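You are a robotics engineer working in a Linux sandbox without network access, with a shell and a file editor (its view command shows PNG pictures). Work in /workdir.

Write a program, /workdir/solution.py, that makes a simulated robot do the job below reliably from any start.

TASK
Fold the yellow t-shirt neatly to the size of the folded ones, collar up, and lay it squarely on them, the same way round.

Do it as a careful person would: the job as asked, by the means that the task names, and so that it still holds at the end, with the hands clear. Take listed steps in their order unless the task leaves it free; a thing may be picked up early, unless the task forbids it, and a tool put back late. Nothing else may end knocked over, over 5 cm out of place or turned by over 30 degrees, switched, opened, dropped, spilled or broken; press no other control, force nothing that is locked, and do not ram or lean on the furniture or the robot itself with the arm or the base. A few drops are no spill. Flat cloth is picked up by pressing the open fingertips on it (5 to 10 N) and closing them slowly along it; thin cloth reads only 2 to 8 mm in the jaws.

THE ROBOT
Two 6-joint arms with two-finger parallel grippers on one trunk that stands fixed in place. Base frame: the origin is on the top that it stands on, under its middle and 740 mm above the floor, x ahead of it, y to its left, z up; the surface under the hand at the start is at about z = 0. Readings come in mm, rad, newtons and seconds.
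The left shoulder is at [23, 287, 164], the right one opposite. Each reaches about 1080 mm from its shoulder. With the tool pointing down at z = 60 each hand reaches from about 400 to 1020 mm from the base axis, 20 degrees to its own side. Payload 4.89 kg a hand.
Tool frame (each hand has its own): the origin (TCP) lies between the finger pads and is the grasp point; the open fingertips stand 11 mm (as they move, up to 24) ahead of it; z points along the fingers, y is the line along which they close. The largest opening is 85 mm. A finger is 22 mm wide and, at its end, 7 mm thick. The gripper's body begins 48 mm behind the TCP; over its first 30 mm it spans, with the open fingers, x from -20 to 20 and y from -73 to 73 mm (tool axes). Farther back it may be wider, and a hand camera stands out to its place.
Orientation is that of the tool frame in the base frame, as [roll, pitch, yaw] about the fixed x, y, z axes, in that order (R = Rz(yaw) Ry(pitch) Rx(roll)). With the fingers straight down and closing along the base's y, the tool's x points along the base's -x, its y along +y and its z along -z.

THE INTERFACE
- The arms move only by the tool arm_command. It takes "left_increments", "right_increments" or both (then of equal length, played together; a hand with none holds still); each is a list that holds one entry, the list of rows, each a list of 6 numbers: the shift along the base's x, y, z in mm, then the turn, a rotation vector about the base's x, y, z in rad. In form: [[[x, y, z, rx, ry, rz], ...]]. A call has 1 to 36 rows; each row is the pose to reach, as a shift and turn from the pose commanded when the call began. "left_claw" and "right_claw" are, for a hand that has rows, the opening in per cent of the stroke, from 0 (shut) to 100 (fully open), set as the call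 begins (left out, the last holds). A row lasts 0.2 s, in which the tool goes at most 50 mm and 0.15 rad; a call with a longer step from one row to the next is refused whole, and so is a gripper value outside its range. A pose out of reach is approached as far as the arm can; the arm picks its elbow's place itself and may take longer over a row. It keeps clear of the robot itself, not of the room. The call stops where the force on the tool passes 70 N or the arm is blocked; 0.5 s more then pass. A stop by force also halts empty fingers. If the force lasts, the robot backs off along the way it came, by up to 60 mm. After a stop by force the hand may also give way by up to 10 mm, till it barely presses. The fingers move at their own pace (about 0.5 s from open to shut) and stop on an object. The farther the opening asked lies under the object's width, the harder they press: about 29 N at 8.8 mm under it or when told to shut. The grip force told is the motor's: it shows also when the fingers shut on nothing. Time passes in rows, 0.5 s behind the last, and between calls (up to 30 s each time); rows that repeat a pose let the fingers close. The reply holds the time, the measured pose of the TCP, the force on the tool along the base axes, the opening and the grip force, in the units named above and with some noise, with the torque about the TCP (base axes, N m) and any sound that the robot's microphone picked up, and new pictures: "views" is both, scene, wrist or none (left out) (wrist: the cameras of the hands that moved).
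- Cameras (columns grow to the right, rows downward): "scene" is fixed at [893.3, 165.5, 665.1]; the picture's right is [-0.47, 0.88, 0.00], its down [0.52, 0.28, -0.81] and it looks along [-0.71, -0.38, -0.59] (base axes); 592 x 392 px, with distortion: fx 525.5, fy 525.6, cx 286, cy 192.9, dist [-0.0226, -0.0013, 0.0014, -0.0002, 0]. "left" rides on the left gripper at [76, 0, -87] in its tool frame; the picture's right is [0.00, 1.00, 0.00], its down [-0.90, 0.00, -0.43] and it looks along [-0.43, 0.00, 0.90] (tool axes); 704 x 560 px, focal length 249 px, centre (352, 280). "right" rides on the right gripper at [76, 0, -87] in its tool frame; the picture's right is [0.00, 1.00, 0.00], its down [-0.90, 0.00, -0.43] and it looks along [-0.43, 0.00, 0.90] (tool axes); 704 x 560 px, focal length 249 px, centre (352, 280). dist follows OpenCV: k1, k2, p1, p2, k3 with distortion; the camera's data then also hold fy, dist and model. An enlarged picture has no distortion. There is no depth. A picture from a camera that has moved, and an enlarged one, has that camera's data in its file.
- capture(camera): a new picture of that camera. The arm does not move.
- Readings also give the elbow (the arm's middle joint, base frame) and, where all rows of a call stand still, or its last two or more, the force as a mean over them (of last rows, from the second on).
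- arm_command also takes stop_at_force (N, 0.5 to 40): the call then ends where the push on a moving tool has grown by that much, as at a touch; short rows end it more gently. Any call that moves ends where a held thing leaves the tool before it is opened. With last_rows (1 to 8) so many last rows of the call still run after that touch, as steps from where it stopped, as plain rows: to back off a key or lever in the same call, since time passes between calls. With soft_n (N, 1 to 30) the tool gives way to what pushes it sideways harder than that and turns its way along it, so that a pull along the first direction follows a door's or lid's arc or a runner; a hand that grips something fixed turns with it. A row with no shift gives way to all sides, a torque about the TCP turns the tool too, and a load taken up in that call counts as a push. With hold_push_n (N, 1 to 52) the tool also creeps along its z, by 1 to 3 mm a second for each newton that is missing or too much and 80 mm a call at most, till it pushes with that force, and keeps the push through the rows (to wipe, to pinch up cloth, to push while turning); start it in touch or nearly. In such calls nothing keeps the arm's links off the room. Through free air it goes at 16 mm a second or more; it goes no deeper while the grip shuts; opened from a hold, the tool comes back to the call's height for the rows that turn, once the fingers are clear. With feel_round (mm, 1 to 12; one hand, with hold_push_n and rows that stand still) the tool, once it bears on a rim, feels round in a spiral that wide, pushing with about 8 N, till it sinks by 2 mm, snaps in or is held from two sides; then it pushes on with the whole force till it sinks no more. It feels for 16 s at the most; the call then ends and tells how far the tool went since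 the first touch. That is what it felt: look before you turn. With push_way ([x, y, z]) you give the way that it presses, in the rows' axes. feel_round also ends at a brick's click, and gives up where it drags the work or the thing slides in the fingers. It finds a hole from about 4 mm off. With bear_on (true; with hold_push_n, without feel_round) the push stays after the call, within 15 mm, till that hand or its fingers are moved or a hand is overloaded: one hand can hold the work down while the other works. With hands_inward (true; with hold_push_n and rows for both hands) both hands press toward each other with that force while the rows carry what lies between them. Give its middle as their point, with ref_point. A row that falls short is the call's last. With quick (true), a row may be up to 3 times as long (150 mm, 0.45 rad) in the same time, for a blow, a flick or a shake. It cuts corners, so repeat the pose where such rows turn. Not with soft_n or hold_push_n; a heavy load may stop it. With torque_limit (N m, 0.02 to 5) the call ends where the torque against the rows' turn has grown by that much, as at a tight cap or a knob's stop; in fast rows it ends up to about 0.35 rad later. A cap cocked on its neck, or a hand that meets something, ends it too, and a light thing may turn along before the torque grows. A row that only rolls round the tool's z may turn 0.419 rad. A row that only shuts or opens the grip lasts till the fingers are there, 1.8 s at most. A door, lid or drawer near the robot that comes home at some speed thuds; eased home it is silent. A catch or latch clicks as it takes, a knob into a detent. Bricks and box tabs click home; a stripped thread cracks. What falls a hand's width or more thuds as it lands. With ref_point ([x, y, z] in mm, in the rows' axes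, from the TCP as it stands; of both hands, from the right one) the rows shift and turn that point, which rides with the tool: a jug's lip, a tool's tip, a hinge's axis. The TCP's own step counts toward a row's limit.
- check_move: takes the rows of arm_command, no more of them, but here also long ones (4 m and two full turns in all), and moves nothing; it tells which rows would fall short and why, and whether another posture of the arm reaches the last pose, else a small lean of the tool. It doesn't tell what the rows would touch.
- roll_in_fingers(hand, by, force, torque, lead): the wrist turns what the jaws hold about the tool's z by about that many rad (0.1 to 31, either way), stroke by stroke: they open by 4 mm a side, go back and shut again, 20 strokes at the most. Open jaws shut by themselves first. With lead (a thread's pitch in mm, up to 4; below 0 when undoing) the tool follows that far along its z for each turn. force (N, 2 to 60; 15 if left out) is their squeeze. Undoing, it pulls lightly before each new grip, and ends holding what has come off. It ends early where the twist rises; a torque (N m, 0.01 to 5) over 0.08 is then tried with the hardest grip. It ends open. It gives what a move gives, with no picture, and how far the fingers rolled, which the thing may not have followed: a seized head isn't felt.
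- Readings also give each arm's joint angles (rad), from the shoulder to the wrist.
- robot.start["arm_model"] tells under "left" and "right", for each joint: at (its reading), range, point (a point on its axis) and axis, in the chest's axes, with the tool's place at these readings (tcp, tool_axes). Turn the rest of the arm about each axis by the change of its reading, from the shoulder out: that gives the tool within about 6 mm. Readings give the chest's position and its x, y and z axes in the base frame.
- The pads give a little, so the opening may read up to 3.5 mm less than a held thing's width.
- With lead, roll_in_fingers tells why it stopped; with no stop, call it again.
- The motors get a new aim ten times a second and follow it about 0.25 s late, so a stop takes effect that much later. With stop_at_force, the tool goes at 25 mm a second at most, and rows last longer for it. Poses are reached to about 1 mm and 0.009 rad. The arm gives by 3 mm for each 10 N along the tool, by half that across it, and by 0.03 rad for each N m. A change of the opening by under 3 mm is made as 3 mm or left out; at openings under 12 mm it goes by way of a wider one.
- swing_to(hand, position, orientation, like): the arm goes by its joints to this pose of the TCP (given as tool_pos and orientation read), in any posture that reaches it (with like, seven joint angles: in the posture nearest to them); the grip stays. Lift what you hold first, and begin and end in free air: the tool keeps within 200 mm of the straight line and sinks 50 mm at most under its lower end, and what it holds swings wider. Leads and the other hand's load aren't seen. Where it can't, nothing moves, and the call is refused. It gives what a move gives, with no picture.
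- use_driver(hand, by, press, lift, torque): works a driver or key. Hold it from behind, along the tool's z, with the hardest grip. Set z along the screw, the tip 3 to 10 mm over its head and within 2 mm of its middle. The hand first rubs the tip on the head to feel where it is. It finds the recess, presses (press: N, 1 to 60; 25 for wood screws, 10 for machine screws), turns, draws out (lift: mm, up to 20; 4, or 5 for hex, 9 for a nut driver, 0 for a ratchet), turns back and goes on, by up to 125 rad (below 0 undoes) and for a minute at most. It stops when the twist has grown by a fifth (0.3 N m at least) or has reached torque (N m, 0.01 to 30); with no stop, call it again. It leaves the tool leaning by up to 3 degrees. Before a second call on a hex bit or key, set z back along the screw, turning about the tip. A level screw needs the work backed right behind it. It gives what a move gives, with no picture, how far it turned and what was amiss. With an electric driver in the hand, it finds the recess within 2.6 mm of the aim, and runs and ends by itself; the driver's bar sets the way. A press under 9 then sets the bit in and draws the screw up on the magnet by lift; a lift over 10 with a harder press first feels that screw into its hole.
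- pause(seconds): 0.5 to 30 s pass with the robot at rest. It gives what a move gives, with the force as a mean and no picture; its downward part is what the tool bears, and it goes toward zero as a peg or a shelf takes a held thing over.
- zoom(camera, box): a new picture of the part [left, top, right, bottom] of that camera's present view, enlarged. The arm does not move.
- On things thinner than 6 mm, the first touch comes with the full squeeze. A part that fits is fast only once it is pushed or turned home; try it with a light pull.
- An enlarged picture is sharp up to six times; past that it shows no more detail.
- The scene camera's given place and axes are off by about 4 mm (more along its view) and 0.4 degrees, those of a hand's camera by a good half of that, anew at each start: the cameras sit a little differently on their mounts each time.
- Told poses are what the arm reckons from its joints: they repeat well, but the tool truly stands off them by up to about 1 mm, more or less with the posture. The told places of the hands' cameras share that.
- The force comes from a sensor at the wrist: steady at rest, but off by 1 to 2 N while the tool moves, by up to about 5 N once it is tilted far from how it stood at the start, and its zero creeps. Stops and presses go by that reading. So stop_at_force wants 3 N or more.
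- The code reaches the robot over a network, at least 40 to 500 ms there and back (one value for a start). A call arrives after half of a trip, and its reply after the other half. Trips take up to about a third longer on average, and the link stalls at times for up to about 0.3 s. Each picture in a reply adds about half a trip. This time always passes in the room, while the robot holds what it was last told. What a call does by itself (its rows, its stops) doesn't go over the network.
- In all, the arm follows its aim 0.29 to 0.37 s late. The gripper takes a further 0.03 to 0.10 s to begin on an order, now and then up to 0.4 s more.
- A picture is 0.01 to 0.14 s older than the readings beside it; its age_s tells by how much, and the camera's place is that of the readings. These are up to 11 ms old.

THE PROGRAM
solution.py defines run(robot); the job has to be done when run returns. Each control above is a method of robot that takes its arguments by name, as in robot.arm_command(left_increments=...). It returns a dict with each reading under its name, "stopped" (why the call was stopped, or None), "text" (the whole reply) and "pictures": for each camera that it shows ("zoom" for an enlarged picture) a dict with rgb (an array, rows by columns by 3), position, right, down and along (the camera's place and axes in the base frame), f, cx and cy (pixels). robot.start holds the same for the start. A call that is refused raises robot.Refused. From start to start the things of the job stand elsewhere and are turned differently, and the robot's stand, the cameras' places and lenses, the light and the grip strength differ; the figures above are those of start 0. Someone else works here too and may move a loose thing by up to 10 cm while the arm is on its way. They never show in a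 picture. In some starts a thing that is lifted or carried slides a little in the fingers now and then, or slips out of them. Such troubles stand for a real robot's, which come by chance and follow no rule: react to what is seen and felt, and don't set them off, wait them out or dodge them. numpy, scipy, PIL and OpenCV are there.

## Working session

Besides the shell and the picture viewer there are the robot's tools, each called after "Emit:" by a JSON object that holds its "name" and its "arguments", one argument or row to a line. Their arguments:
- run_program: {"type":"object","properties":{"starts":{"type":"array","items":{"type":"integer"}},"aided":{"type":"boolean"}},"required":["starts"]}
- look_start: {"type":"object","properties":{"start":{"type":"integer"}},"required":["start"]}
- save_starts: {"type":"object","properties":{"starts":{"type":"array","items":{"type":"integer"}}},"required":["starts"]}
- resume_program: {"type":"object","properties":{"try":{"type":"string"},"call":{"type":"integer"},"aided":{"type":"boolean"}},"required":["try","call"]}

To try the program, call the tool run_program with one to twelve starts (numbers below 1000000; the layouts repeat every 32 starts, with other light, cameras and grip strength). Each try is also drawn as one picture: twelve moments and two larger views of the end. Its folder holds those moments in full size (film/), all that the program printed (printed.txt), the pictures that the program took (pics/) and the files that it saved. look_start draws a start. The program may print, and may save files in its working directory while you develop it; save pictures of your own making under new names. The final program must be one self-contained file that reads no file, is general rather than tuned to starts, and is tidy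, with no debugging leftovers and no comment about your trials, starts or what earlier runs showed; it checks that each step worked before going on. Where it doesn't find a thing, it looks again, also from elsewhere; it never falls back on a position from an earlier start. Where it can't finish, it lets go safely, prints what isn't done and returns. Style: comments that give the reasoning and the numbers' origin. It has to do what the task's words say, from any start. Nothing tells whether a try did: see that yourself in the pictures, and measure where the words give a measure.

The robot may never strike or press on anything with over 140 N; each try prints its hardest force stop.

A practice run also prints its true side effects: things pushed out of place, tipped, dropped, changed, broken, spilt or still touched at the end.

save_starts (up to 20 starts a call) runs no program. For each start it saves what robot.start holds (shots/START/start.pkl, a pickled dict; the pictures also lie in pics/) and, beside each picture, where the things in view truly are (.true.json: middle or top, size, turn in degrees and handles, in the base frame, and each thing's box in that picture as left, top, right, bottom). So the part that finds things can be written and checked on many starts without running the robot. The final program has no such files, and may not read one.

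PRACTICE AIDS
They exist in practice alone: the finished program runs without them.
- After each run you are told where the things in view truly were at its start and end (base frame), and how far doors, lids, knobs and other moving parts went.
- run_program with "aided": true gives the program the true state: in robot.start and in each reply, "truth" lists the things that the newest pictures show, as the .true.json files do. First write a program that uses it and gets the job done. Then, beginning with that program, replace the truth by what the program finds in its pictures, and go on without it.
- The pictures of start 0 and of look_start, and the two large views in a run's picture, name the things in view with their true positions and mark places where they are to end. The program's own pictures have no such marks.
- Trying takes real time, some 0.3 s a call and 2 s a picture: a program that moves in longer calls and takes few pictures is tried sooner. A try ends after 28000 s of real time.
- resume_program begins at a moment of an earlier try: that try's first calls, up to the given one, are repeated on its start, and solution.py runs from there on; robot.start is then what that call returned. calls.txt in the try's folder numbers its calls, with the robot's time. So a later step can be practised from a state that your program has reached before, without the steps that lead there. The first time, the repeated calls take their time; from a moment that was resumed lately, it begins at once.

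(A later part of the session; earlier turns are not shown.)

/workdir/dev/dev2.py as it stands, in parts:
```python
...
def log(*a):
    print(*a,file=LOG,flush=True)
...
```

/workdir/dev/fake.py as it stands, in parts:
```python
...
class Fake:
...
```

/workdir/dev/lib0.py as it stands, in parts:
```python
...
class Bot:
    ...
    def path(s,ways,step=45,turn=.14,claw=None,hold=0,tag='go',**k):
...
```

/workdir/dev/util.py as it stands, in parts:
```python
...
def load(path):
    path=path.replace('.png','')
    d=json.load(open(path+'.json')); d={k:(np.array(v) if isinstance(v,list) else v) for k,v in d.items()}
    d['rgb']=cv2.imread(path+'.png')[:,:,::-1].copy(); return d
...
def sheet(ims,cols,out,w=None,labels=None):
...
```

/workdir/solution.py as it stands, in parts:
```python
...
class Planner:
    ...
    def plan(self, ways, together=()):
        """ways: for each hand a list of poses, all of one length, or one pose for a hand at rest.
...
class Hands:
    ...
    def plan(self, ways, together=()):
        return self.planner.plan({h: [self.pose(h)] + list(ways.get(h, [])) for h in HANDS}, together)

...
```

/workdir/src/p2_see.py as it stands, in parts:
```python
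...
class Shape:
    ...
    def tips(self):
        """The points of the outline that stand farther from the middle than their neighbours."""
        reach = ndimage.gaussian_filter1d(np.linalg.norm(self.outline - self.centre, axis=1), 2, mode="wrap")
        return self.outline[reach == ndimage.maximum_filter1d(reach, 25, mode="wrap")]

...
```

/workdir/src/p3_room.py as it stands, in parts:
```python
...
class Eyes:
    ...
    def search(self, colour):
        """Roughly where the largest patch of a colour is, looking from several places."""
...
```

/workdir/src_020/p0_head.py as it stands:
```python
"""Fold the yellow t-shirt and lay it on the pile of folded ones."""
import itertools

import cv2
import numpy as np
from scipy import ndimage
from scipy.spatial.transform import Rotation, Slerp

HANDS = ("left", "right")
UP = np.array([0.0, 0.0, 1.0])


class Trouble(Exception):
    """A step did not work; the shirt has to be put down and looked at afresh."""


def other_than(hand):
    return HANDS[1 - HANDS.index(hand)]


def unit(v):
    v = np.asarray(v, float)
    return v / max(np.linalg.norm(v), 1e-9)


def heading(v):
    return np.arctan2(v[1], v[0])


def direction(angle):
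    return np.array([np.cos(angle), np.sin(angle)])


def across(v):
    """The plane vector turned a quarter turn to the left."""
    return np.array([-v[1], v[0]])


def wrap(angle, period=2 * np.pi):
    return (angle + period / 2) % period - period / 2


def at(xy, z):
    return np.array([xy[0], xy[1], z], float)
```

View /workdir/tmp/a.png

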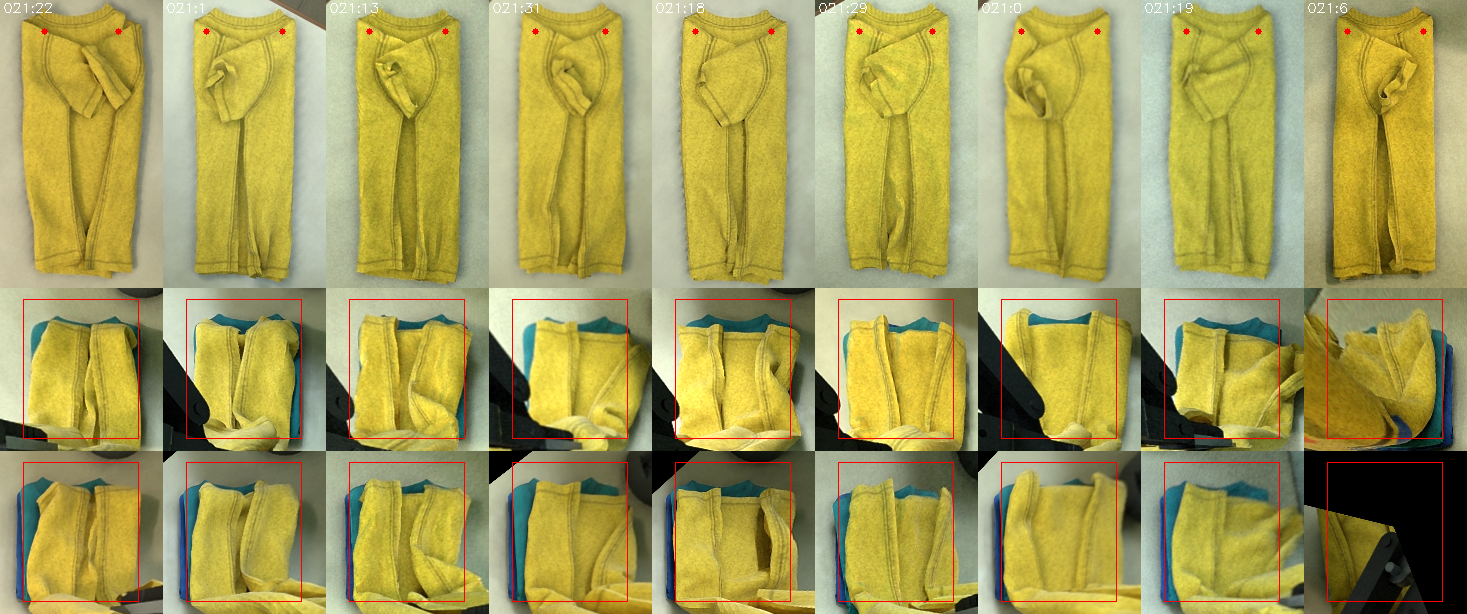

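View /workdir/tmp/b.png

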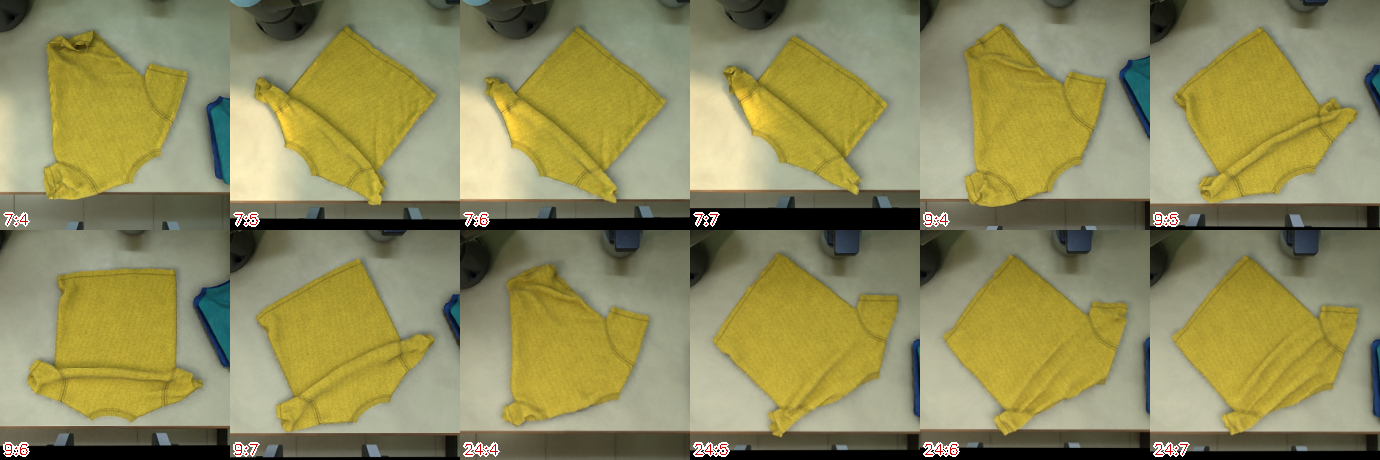

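```bash
cd /workdir; for k in 0 1 6 13 18 19 22 29 31; do echo "== $k $(grep -A200 '^@ strip' runs/021_start$k/log.txt | grep -m1 '^@ plan' | cut -c8-150)"; grep -A3 "'views': 'both'" runs/021_start$k/log.txt | grep arm_ | sed -E "s/ real [0-9/]+ t [0-9.]+//; s/'views': 'both'//" | cut -c1-120; done; N=1 python3 dev/land2.py 020:21 020:19 020:29 020:13 020:0 020:26 020:31
```

```text
== 0 gap=17.6 cost=0.8 yaw=[[-47, -58], [133, 122]] end=[[195, 314, 66], [260, 210, 66]] lean=[[12, 21], [28, -16]] cpu=18
  #1 arm_ 7r {'claw': 47} | l [436, 230, 524] F[0, 1, 0] o40.2 | r [436, -230, 524] F[0, 0, 0] o40.6 
  #76 arm_ 12r {} | l [204, 309, 89] F[1, 3, 2] o4.3 | r [253, 199, 87] F[-1, 2, 1] o4.3 
  #77 arm_ 1r {'claw': 31} | l [204, 309, 88] F[-1, 2, 1] o26.5 | r [253, 199, 87] F[0, 1, 1] o26.5 
  #78 arm_ 3r {} | l [183, 291, 91] F[0, 4, 0] o26.5 | r [226, 181, 91] F[-1, 1, 1] o26.5 
  #79 arm_ 10r {} | l [399, 423, 241] F[0, 4, 0] o26.5 | r [437, 312, 240] F[-2, 1, 1] o26.5 
== 1 gap=17.1 cost=0.8 yaw=[[-118, -76], [62, 104]] end=[[263, 418, 66], [292, 300, 66]] lean=[[21, 12], [28, -16]] cpu=24
  #1 arm_ 7r {'claw': 47} | l [436, 230, 524] F[-1, 0, 0] o40.0 | r [436, -230, 524] F[0, 0, 0] o40.3 
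  #60 arm_ 12r {} | l [267, 410, 89] F[1, -2, 2] o3.5 | r [286, 288, 86] F[2, 3, 2] o3.2 
  #61 arm_ 1r {'claw': 31} | l [267, 410, 88] F[0, 0, 1] o25.6 | r [286, 289, 86] F[2, 1, 2] o25.9 
  #62 arm_ 3r {} | l [240, 400, 92] F[1, 0, 0] o25.6 | r [255, 279, 91] F[2, 0, 2] o25.9 
  #63 arm_ 10r {} | l [479, 466, 246] F[1, 0, 0] o25.6 | r [509, 347, 246] F[2, 0, 0] o25.9 
== 6 gap=16.3 cost=1.4 yaw=[[-90, -121], [90, 59]] end=[[336, -224, 66], [273, -329, 66]] lean=[[-43, -25], [-25, 43]] cpu=18
  #1 arm_ 11r {'claw': 47} | l [436, 231, 524] F[1, 1, 0] o39.9 | r [436, -230, 524] F[0, 0, 0] o40.3 
  #70 arm_ 12r {} | l [327, -209, 82] F[0, -2, 0] o3.3 | r [290, -319, 82] F[-6, 4, 1] o4.0 
  #71 arm_ 1r {'claw': 31} | l [328, -208, 82] F[2, -3, 2] o26.1 | r [290, -319, 82] F[-6, 2, 0] o26.1 
  #72 arm_ 3r {} | l [353, -224, 87] F[1, -2, 0] o26.4 | r [315, -336, 87] F[-6, 2, 0] o26.1 
  #73 arm_ 10r {} | l [155, -62, 239] F[2, -2, 0] o26.4 | r [122, -175, 239] F[-7, 2, 0] o26.1 
== 13 gap=18.3 cost=0.5 yaw=[[-47, -86], [133, 94]] end=[[307, 347, 66], [316, 226, 66]] lean=[[8, 0], [16, -28]] cpu=15
  #1 arm_ 9r {'claw': 47} | l [435, 230, 524] F[0, 0, -1] o40.5 | r [436, -230, 524] F[-1, 0, 1] o40.5 
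  #70 arm_ 12r {} | l [308, 344, 90] F[1, -1, 1] o4.1 | r [304, 219, 87] F[0, 0, 0] o5.1 
  #71 arm_ 1r {'claw': 31} | l [308, 344, 90] F[0, 0, 1] o25.9 | r [304, 219, 87] F[0, -1, 0] o25.9 
  #72 arm_ 3r {} | l [281, 340, 95] F[0, 0, 1] o26.5 | r [274, 217, 93] F[1, 0, 0] o25.9 
  #73 arm_ 10r {} | l [532, 363, 246] F[0, 0, 1] o25.9 | r [540, 242, 245] F[-1, 0, 0] o25.9 
== 18 gap=17.6 cost=1.0 yaw=[[-32, -72], [148, 108]] end=[[246, 450, 66], [284, 334, 66]] lean=[[35, 20], [43, -25]] cpu=18
  #1 arm_ 11r {'claw': 47} | l [436, 230, 524] F[0, 1, 0] o40.0 | r [436, -230, 524] F[0, 0, 0] o39.6 
  #60 arm_ 12r {} | l [255, 437, 85] F[2, -1, 4] o4.8 | r [274, 319, 81] F[0, 3, 0] o4.8 
  #61 arm_ 1r {'claw': 31} | l [255, 438, 85] F[0, 0, 3] o25.5 | r [274, 318, 81] F[1, 1, 0] o26.0 
  #62 arm_ 4r {} | l [226, 428, 90] F[1, 0, 2] o25.5 | r [255, 306, 87] F[0, 0, 0] o26.0 
  #63 arm_ 12r {} | l [458, 515, 245] F[0, 0, 0] o25.5 | r [495, 393, 244] F[0, 0, 0] o26.0 
== 19 gap=18.1 cost=0.5 yaw=[[-31, -100], [149, 80]] end=[[330, 404, 66], [310, 290, 66]] lean=[[14, -8], [21, -12]] cpu=16
  #1 arm_ 7r {'claw': 47} | l [436, 230, 523] F[0, 0, 0] o40.0 | r [436, -230, 524] F[-1, -1, 0] o40.8 
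  #70 arm_ 12r {} | l [327, 399, 90] F[0, -1, 1] o4.9 | r [305, 282, 88] F[1, 0, 1] o5.1 
  #71 arm_ 1r {'claw': 31} | l [327, 399, 89] F[0, 0, 0] o25.9 | r [305, 282, 88] F[0, 0, 0] o25.9 
  #72 arm_ 3r {} | l [301, 400, 94] F[-1, -1, 0] o25.9 | r [273, 282, 90] F[0, 0, 0] o25.9 
  #73 arm_ 11r {} | l [538, 346, 226] F[0, -1, 0] o25.9 | r [515, 229, 226] F[0, 0, -1] o25.9 
== 22 gap=15.3 cost=1.0 yaw=[[-25, -88], [155, 92]] end=[[256, 403, 66], [261, 283, 66]] lean=[[8, 14], [12, 21]] cpu=16
  #1 arm_ 7r {'claw': 47} | l [436, 230, 524] F[0, 0, 0] o40.0 | r [436, -230, 524] F[0, 0, 0] o40.0 
  #88 arm_ 12r {} | l [263, 399, 89] F[1, -1, 2] o7.3 | r [270, 278, 89] F[0, 1, 2] o5.7 
  #89 arm_ 1r {'claw': 31} | l [262, 399, 89] F[1, -1, 1] o26.0 | r [270, 278, 89] F[-1, 0, 1] o25.5 
  #90 arm_ 3r {} | l [235, 397, 94] F[1, 0, 1] o26.5 | r [245, 274, 92] F[-1, 1, 2] o25.5 
  #91 arm_ 13r {} | l [475, 412, 242] F[0, 0, 0] o26.5 | r [480, 290, 241] F[-1, 0, 0] o25.5 
== 29 gap=12.2 cost=1.1 yaw=[[-61, -73], [119, 107]] end=[[244, 288, 66], [278, 177, 66]] lean=[[8, 14], [9, -29]] cpu=17
  #1 arm_ 9r {'claw': 47} | l [436, 230, 524] F[0, 0, 0] o40.3 | r [436, -231, 524] F[0, 0, 0] o40.3 
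  #70 arm_ 12r {} | l [250, 285, 90] F[2, 1, 2] o6.5 | r [267, 173, 87] F[-1, -1, 0] o6.5 
  #71 arm_ 1r {'claw': 31} | l [250, 284, 90] F[0, 1, 1] o26.5 | r [266, 173, 87] F[-1, -1, 0] o26.5 
  #72 arm_ 3r {} | l [226, 279, 94] F[0, 0, 0] o26.5 | r [238, 164, 93] F[0, -1, -1] o26.5 
  #73 arm_ 10r {} | l [455, 342, 244] F[0, 0, 0] o26.5 | r [489, 231, 244] F[0, 0, 0] o26.5 
== 31 gap=18.5 cost=0.8 yaw=[[-44, -63], [136, 117]] end=[[217, 329, 66], [268, 230, 66]] lean=[[28, 16], [40, 0]] cpu=15
  #1 arm_ 9r {'claw': 47} | l [436, 230, 524] F[0, 0, 0] o39.9 | r [436, -230, 524] F[0, 0, 0] o39.6 
  #70 arm_ 12r {} | l [224, 318, 87] F[2, 0, 2] o4.8 | r [268, 215, 86] F[0, 3, 0] o5.1 
  #71 arm_ 1r {'claw': 31} | l [223, 318, 86] F[1, 0, 0] o25.5 | r [268, 214, 85] F[1, 2, 1] o26.4 
  #72 arm_ 3r {} | l [197, 304, 92] F[0, 0, -1] o25.5 | r [242, 200, 90] F[1, 1, 1] o26.4 
  #73 arm_ 10r {} | l [416, 414, 235] F[1, 0, 0] o25.5 | r [461, 310, 236] F[0, 1, 1] o26.4 
```

View /workdir/tmp/a.png

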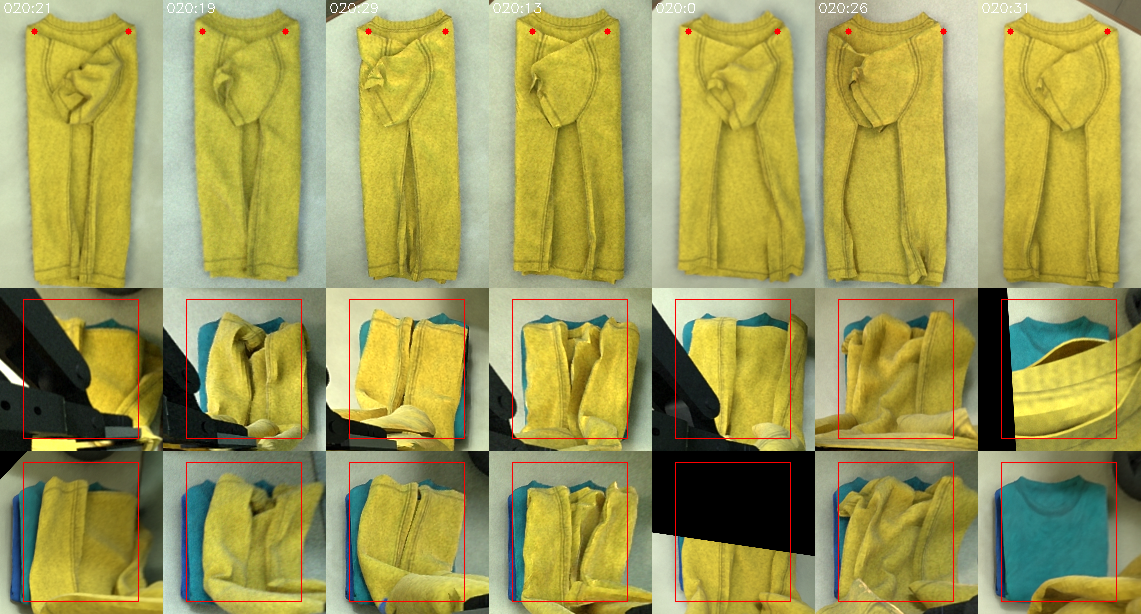

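```bash
cd /workdir; tail -n 32 runs/021_start13/calls.txt | cut -c1-260 | head -12; ls runs/021_start13/pics | tail -30 | tr '\n' ' '; cat runs/021_start13/pics/$(ls runs/021_start13/pics | grep left.json | tail -1)
```

```text
52 152.8 s arm_command
53 154.4 s arm_command
54 160.4 s arm_command
55 164.1 s arm_command
56 167.7 s arm_command
57 172.5 s arm_command
58 173.0 s capture
59 173.6 s capture
60 177.4 s arm_command
61 178.7 s arm_command
62 182.6 s arm_command
63 183.0 s capture
058_zoom.json 058_zoom.png 069_zoom.json 069_zoom.png 071_zoom.json 071_zoom.png 082_left.json 082_left.png 083_right.json 083_right.png 088_left.json 088_left.png 089_right.json 089_right.png 094_left.json 094_left.png 095_right.json 095_right.png 096_left.json 096_left.png 096_right.json 096_right.png 096_scene.json 096_scene.png 102_zoom.json 102_zoom.png 107_zoom.json 107_zoom.png 112_zoom.json 112_zoom.png {"position": [303.3, 406.1, 186.6], "right": [0.9978, 0.0656, 0.0103], "down": [0.0595, -0.953, 0.2972], "along": [0.0293, -0.2959, -0.9547], "f": 249.0, "cx": 352.0, "cy": 280.0, "age_s": 0.032}
```

```bash
cd /workdir; cat > dev/leans.py <<'E'
import sys,re; sys.path.insert(0,'dev')
from util import *
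def tcps(l): return [np.array(eval(x),float) for x in re.findall(r'[lr] (\[.*?\])',l)]
for key in sys.argv[1:]:
    run,k=key.split(':'); d=f'runs/{run}_start{k}'; L=open(d+'/log.txt').read().splitlines()
    G=eval(re.search(r"'grip': (\(.*?\))",L[0])[1])
    i=next(i for i,l in enumerate(L) if l.startswith('@ strip')); pl=next(l for l in L[i:] if "'claw': 0" in l); g=tcps(pl)
    sp=np.linalg.norm((g[0]-g[1])[:2]); n=int(run=='020'); tips=[];zs=[]
    for cam in ('left','right'):
        ps=[p for p in sorted(glob.glob(d+f'/pics/*{cam}.png')) if 150<load(p)['position'][2]<650 and '/000_' not in p and int(os.path.basename(p)[:3])>40]
        c=load(ps[min(n,len(ps)-1)]); z=.9024*c['along']-.4309*c['down']; x=-.4309*c['along']-.9024*c['down']
        tips.append(c['position']-76*x+111*z); zs.append(z)
    e=tips[0]-tips[1]; s2=np.linalg.norm(e); e/=s2
    print(key.ljust(7),G,'pinch lean sum',round(2*np.degrees(np.arcsin((sp-2*G[0])/48))),'turn: out lean',[round(np.degrees(np.arcsin(-z@e*s))) for z,s in zip(zs,(1,-1))],'along',[round(np.degrees(np.arcsin(z@np.cross(e,[0,0,1])))) for z in zs],'span',round(s2),re.findall(r' o([\d.]+)',pl),[l[9:40] for l in L if l.startswith('@ landed')][:1])
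E
python3 dev/leans.py 021:22 021:1 021:13 021:31 021:18 021:29 021:0 021:19 021:6 020:21 020:19 020:29 020:13 020:0 020:26
```

```text
021:22  (60, 40, 52) pinch lean sum -5 turn: out lean [0, 5] along [-8, -6] span 119 ['7.5', '6.5'] ['near=[-68, 93] far=[-78, 93] he']
021:1   (61, 36, 44) pinch lean sum -1 turn: out lean [-16, 16] along [4, 4] span 123 ['6.4', '3.5'] ['near=[-74, 83] far=[-83, 77] he']
021:13  (61, 36, 44) pinch lean sum -1 turn: out lean [-8, 8] along [0, 0] span 121 ['7.6', '5.9'] ['near=[-73, 98] far=[-83, 89] he']
021:31  (56, 44, 56) pinch lean sum -1 turn: out lean [-14, 14] along [-8, 7] span 113 ['4.8', '6.0'] ['near=[-61, 121] far=[-70, 115] ']
021:18  (61, 36, 44) pinch lean sum 0 turn: out lean [-8, 23] along [2, 7] span 123 ['5.3', '6.8'] ['near=[-91, 103] far=[-95, 94] h']
021:29  (58, 40, 52) pinch lean sum 1 turn: out lean [-9, 9] along [-2, -2] span 118 ['7.3', '7.3'] ['near=[-67, 109] far=[-81, 108] ']
021:0   (61, 36, 44) pinch lean sum -2 turn: out lean [-24, 25] along [1, 1] span 123 ['8.6', '4.7'] ['near=[-84, 113] far=[-89, 105] ']
021:19  (58, 42, 56) pinch lean sum -1 turn: out lean [-13, 12] along [-10, -10] span 115 ['6.5', '6.5'] ['near=[-70, 132] far=[-79, 133] ']
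021:6   (61, 36, 44) pinch lean sum 0 turn: out lean [25, -51] along [51, -25] span 120 ['3.6', '7.3'] ['near=[-73, 160] far=[-78, 159] ']
020:21  (75, 28, 0, 32) pinch lean sum 0 turn: out lean [-35, 32] along [-16, 2] span 149 ['2.8', '3.9'] []
020:19  (66, 34, 0, 40) pinch lean sum 1 turn: out lean [-12, 16] along [-10, -3] span 131 ['3.2', '3.5'] []
020:29  (62, 30, 0, 36) pinch lean sum -1 turn: out lean [-6, 8] along [-6, -3] span 124 ['3.1', '2.3'] []
020:13  (60, 36, 0, 44) pinch lean sum -1 turn: out lean [-9, 8] along [0, 1] span 118 ['5.1', '5.9'] []
020:0   (68, 28, 0, 32) pinch lean sum 15 turn: out lean [-24, 21] along [1, 42] span 138 ['3.9', '5.5'] []
020:26  (75, 28, 0, 32) pinch lean sum 5 turn: out lean [6, 0] along [-15, 0] span 150 ['2.7', '2.0'] []
```

```bash
cd /workdir; cat > dev/op1.py <<'E'
import sys,os; sys.path.insert(0,'/workdir/dev')
import numpy as np, fake
src=open('/workdir/solution.py').read(); os.chdir('/workdir/tmp')
class Stop(BaseException): pass
for k in sys.argv[1:]:
    g={}; exec(compile(src,'solution.py','exec'),g)
    def pinch(self,plan,*a,**kw):
        print(k,round(plan.cost,1),*[f"\n    {h} yaw {round(np.degrees(w[plan.given[3]].yaw))}->{round(np.degrees(w[-1].yaw))} end {np.round(w[-1].tip[:2])} "+' '.join(str(np.round(np.degrees(w[plan.given[i+1]].lean)).astype(int).tolist()) for i in range(2,len(plan.given)-1)) for h,w in plan.ways.items()]); raise Stop
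    g['Job'].pinch=pinch
    try: g['run'](fake.Fake(int(k),g))
    except Stop: pass
E
OMP_NUM_THREADS=1 python3 dev/op1.py 24 1 13 22 26 31; for d in runs/0{17,20,21}_start{1,24}; do echo $d $(grep -m1 '^@ tips' $d/log.txt | cut -c8-150) $(grep -m1 "'claw': 0" $d/log.txt | sed 's/.* t [0-9.]*//'); done
```

```text
24 0.9 
    left yaw 30->-125 end [ 509. -238.] [-20, 35] [0, 32] [0, 0] [-8, 0] [0, 0] [0, 0] [0, 0] 
    right yaw 65->-90 end [  89. -238.] [4, -2] [8, 0] [0, 0] [14, 8] [0, 0] [-24, 0] [-24, 0]
1 0.5 
    left yaw 48->-125 end [ 509. -213.] [-21, 19] [0, 16] [0, 0] [0, 0] [0, 0] [0, 0] [0, 0] 
    right yaw 83->-90 end [  89. -213.] [0, 0] [8, 0] [8, 0] [21, 12] [0, 0] [-14, 8] [-14, 8]
13 0.4 
    left yaw 78->-90 end [ 557. -213.] [0, 0] [7, 4] [0, 0] [0, 0] [0, 0] [0, 0] [0, 0] 
    right yaw 78->-90 end [ 137. -213.] [0, 0] [0, 0] [8, 0] [12, 21] [0, 8] [-8, 14] [-8, 14]
22 0.4 
    left yaw 63->-90 end [ 557. -213.] [0, 0] [8, 14] [0, 0] [0, 0] [0, 0] [0, 0] [0, 0] 
    right yaw 63->-90 end [ 137. -213.] [0, 0] [0, 0] [8, 0] [12, 21] [0, 8] [-8, 14] [-8, 14]
26 0.4 
    left yaw 40->-90 end [ 557. -263.] [0, 0] [7, 4] [0, 0] [0, 0] [0, 0] [0, 0] [0, 0] 
    right yaw 40->-90 end [ 137. -263.] [0, 0] [0, 0] [0, 0] [8, 14] [-7, 4] [-21, 12] [-21, 12]
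31 0.4 
    left yaw 55->-90 end [ 509. -213.] [10, -7] [21, 12] [0, 0] [0, 0] [0, 0] [0, 0] [0, 0] 
    right yaw 55->-90 end [  89. -213.] [0, 0] [8, 0] [8, 0] [21, 12] [0, 0] [-14, 8] [-14, 8]
runs/017_start1 tips=[[330, -98], [352, 30], [282, 106], [174, 98], [112, 58]] high=[42, 26, 40, 42, 33] pair=(1, 4) cpu=4 | l [135, 60, 30] F[1, 1, 7] o3.2 | r [338, 27, 29] F[0, 2, 6] o4.8
runs/017_start24 tips=[[268, -214], [328, -98], [288, -10], [178, 18], [104, -4]] high=[39, 22, 33, 39, 28] pair=(1, 4) cpu=4 | l [130, -5, 29] F[2, 2, 8] o4.0 | r [312, -97, 28] F[-1, -1, 6] o2.3
runs/020_start1 tips=[[330, -98], [352, 30], [290, 102], [174, 98], [110, 56]] high=[42, 26, 38, 41, 32] pair=(1, 4) cpu=7 | l [133, 60, 30] F[1, 0, 7] o3.2 | r [337, 27, 28] F[-1, 0, 7] o4.0
runs/020_start24 tips=[[268, -214], [328, -98], [288, -10], [178, 18], [104, -4]] high=[38, 22, 33, 38, 28] pair=(1, 4) cpu=6 | l [130, -5, 29] F[1, 2, 7] o4.4 | r [313, -96, 28] F[-1, 0, 6] o3.1
runs/021_start1 tips=[[330, -98], [352, 30], [290, 102], [174, 98], [112, 56]] high=[40, 26, 38, 42, 33] pair=(1, 4) cpu=6 | l [134, 58, 30] F[1, 1, 10] o4.5 | r [338, 27, 28] F[-1, -1, 6] o4.5
runs/021_start24 tips=[[268, -214], [328, -96], [288, -10], [178, 18], [106, -2]] high=[39, 23, 33, 39, 29] pair=(1, 4) cpu=6 | l [132, -3, 29] F[2, 1, 7] o4.0 | r [313, -96, 28] F[-1, -1, 8] o3.1
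```

```bash
cd /workdir; python3 - <<'E'
import sys; sys.path.insert(0,'dev')
from util import *
fs=[]
for d in ('021_start24','020_start24','017_start24','021_start13','021_start1','021_start18','021_start29','021_start0'):
    for p in sorted(glob.glob(f'runs/{d}/film/*.png'))[2:5]: fs.append((d[:3]+'/'+d[9:]+' '+os.path.basename(p)[3:-4],p))
print([f[0] for f in fs]); print(cv2.imread(fs[0][1]).shape)
sheet([cv2.imread(p)[:,:,::-1] for _,p in fs],6,'tmp/a.png',w=250,labels=[l for l,_ in fs])
E
```

```text
['021/24 34s', '021/24 51s', '021/24 65s', '020/24 38s', '020/24 61s', '020/24 77s', '017/24 19s', '017/24 45s', '017/24 57s', '021/13 41s', '021/13 53s', '021/13 70s', '021/1 28s', '021/1 43s', '021/1 60s', '021/18 35s', '021/18 47s', '021/18 69s', '021/29 40s', '021/29 61s', '021/29 80s', '021/0 30s', '021/0 54s', '021/0 77s']
(400, 640, 3)
```

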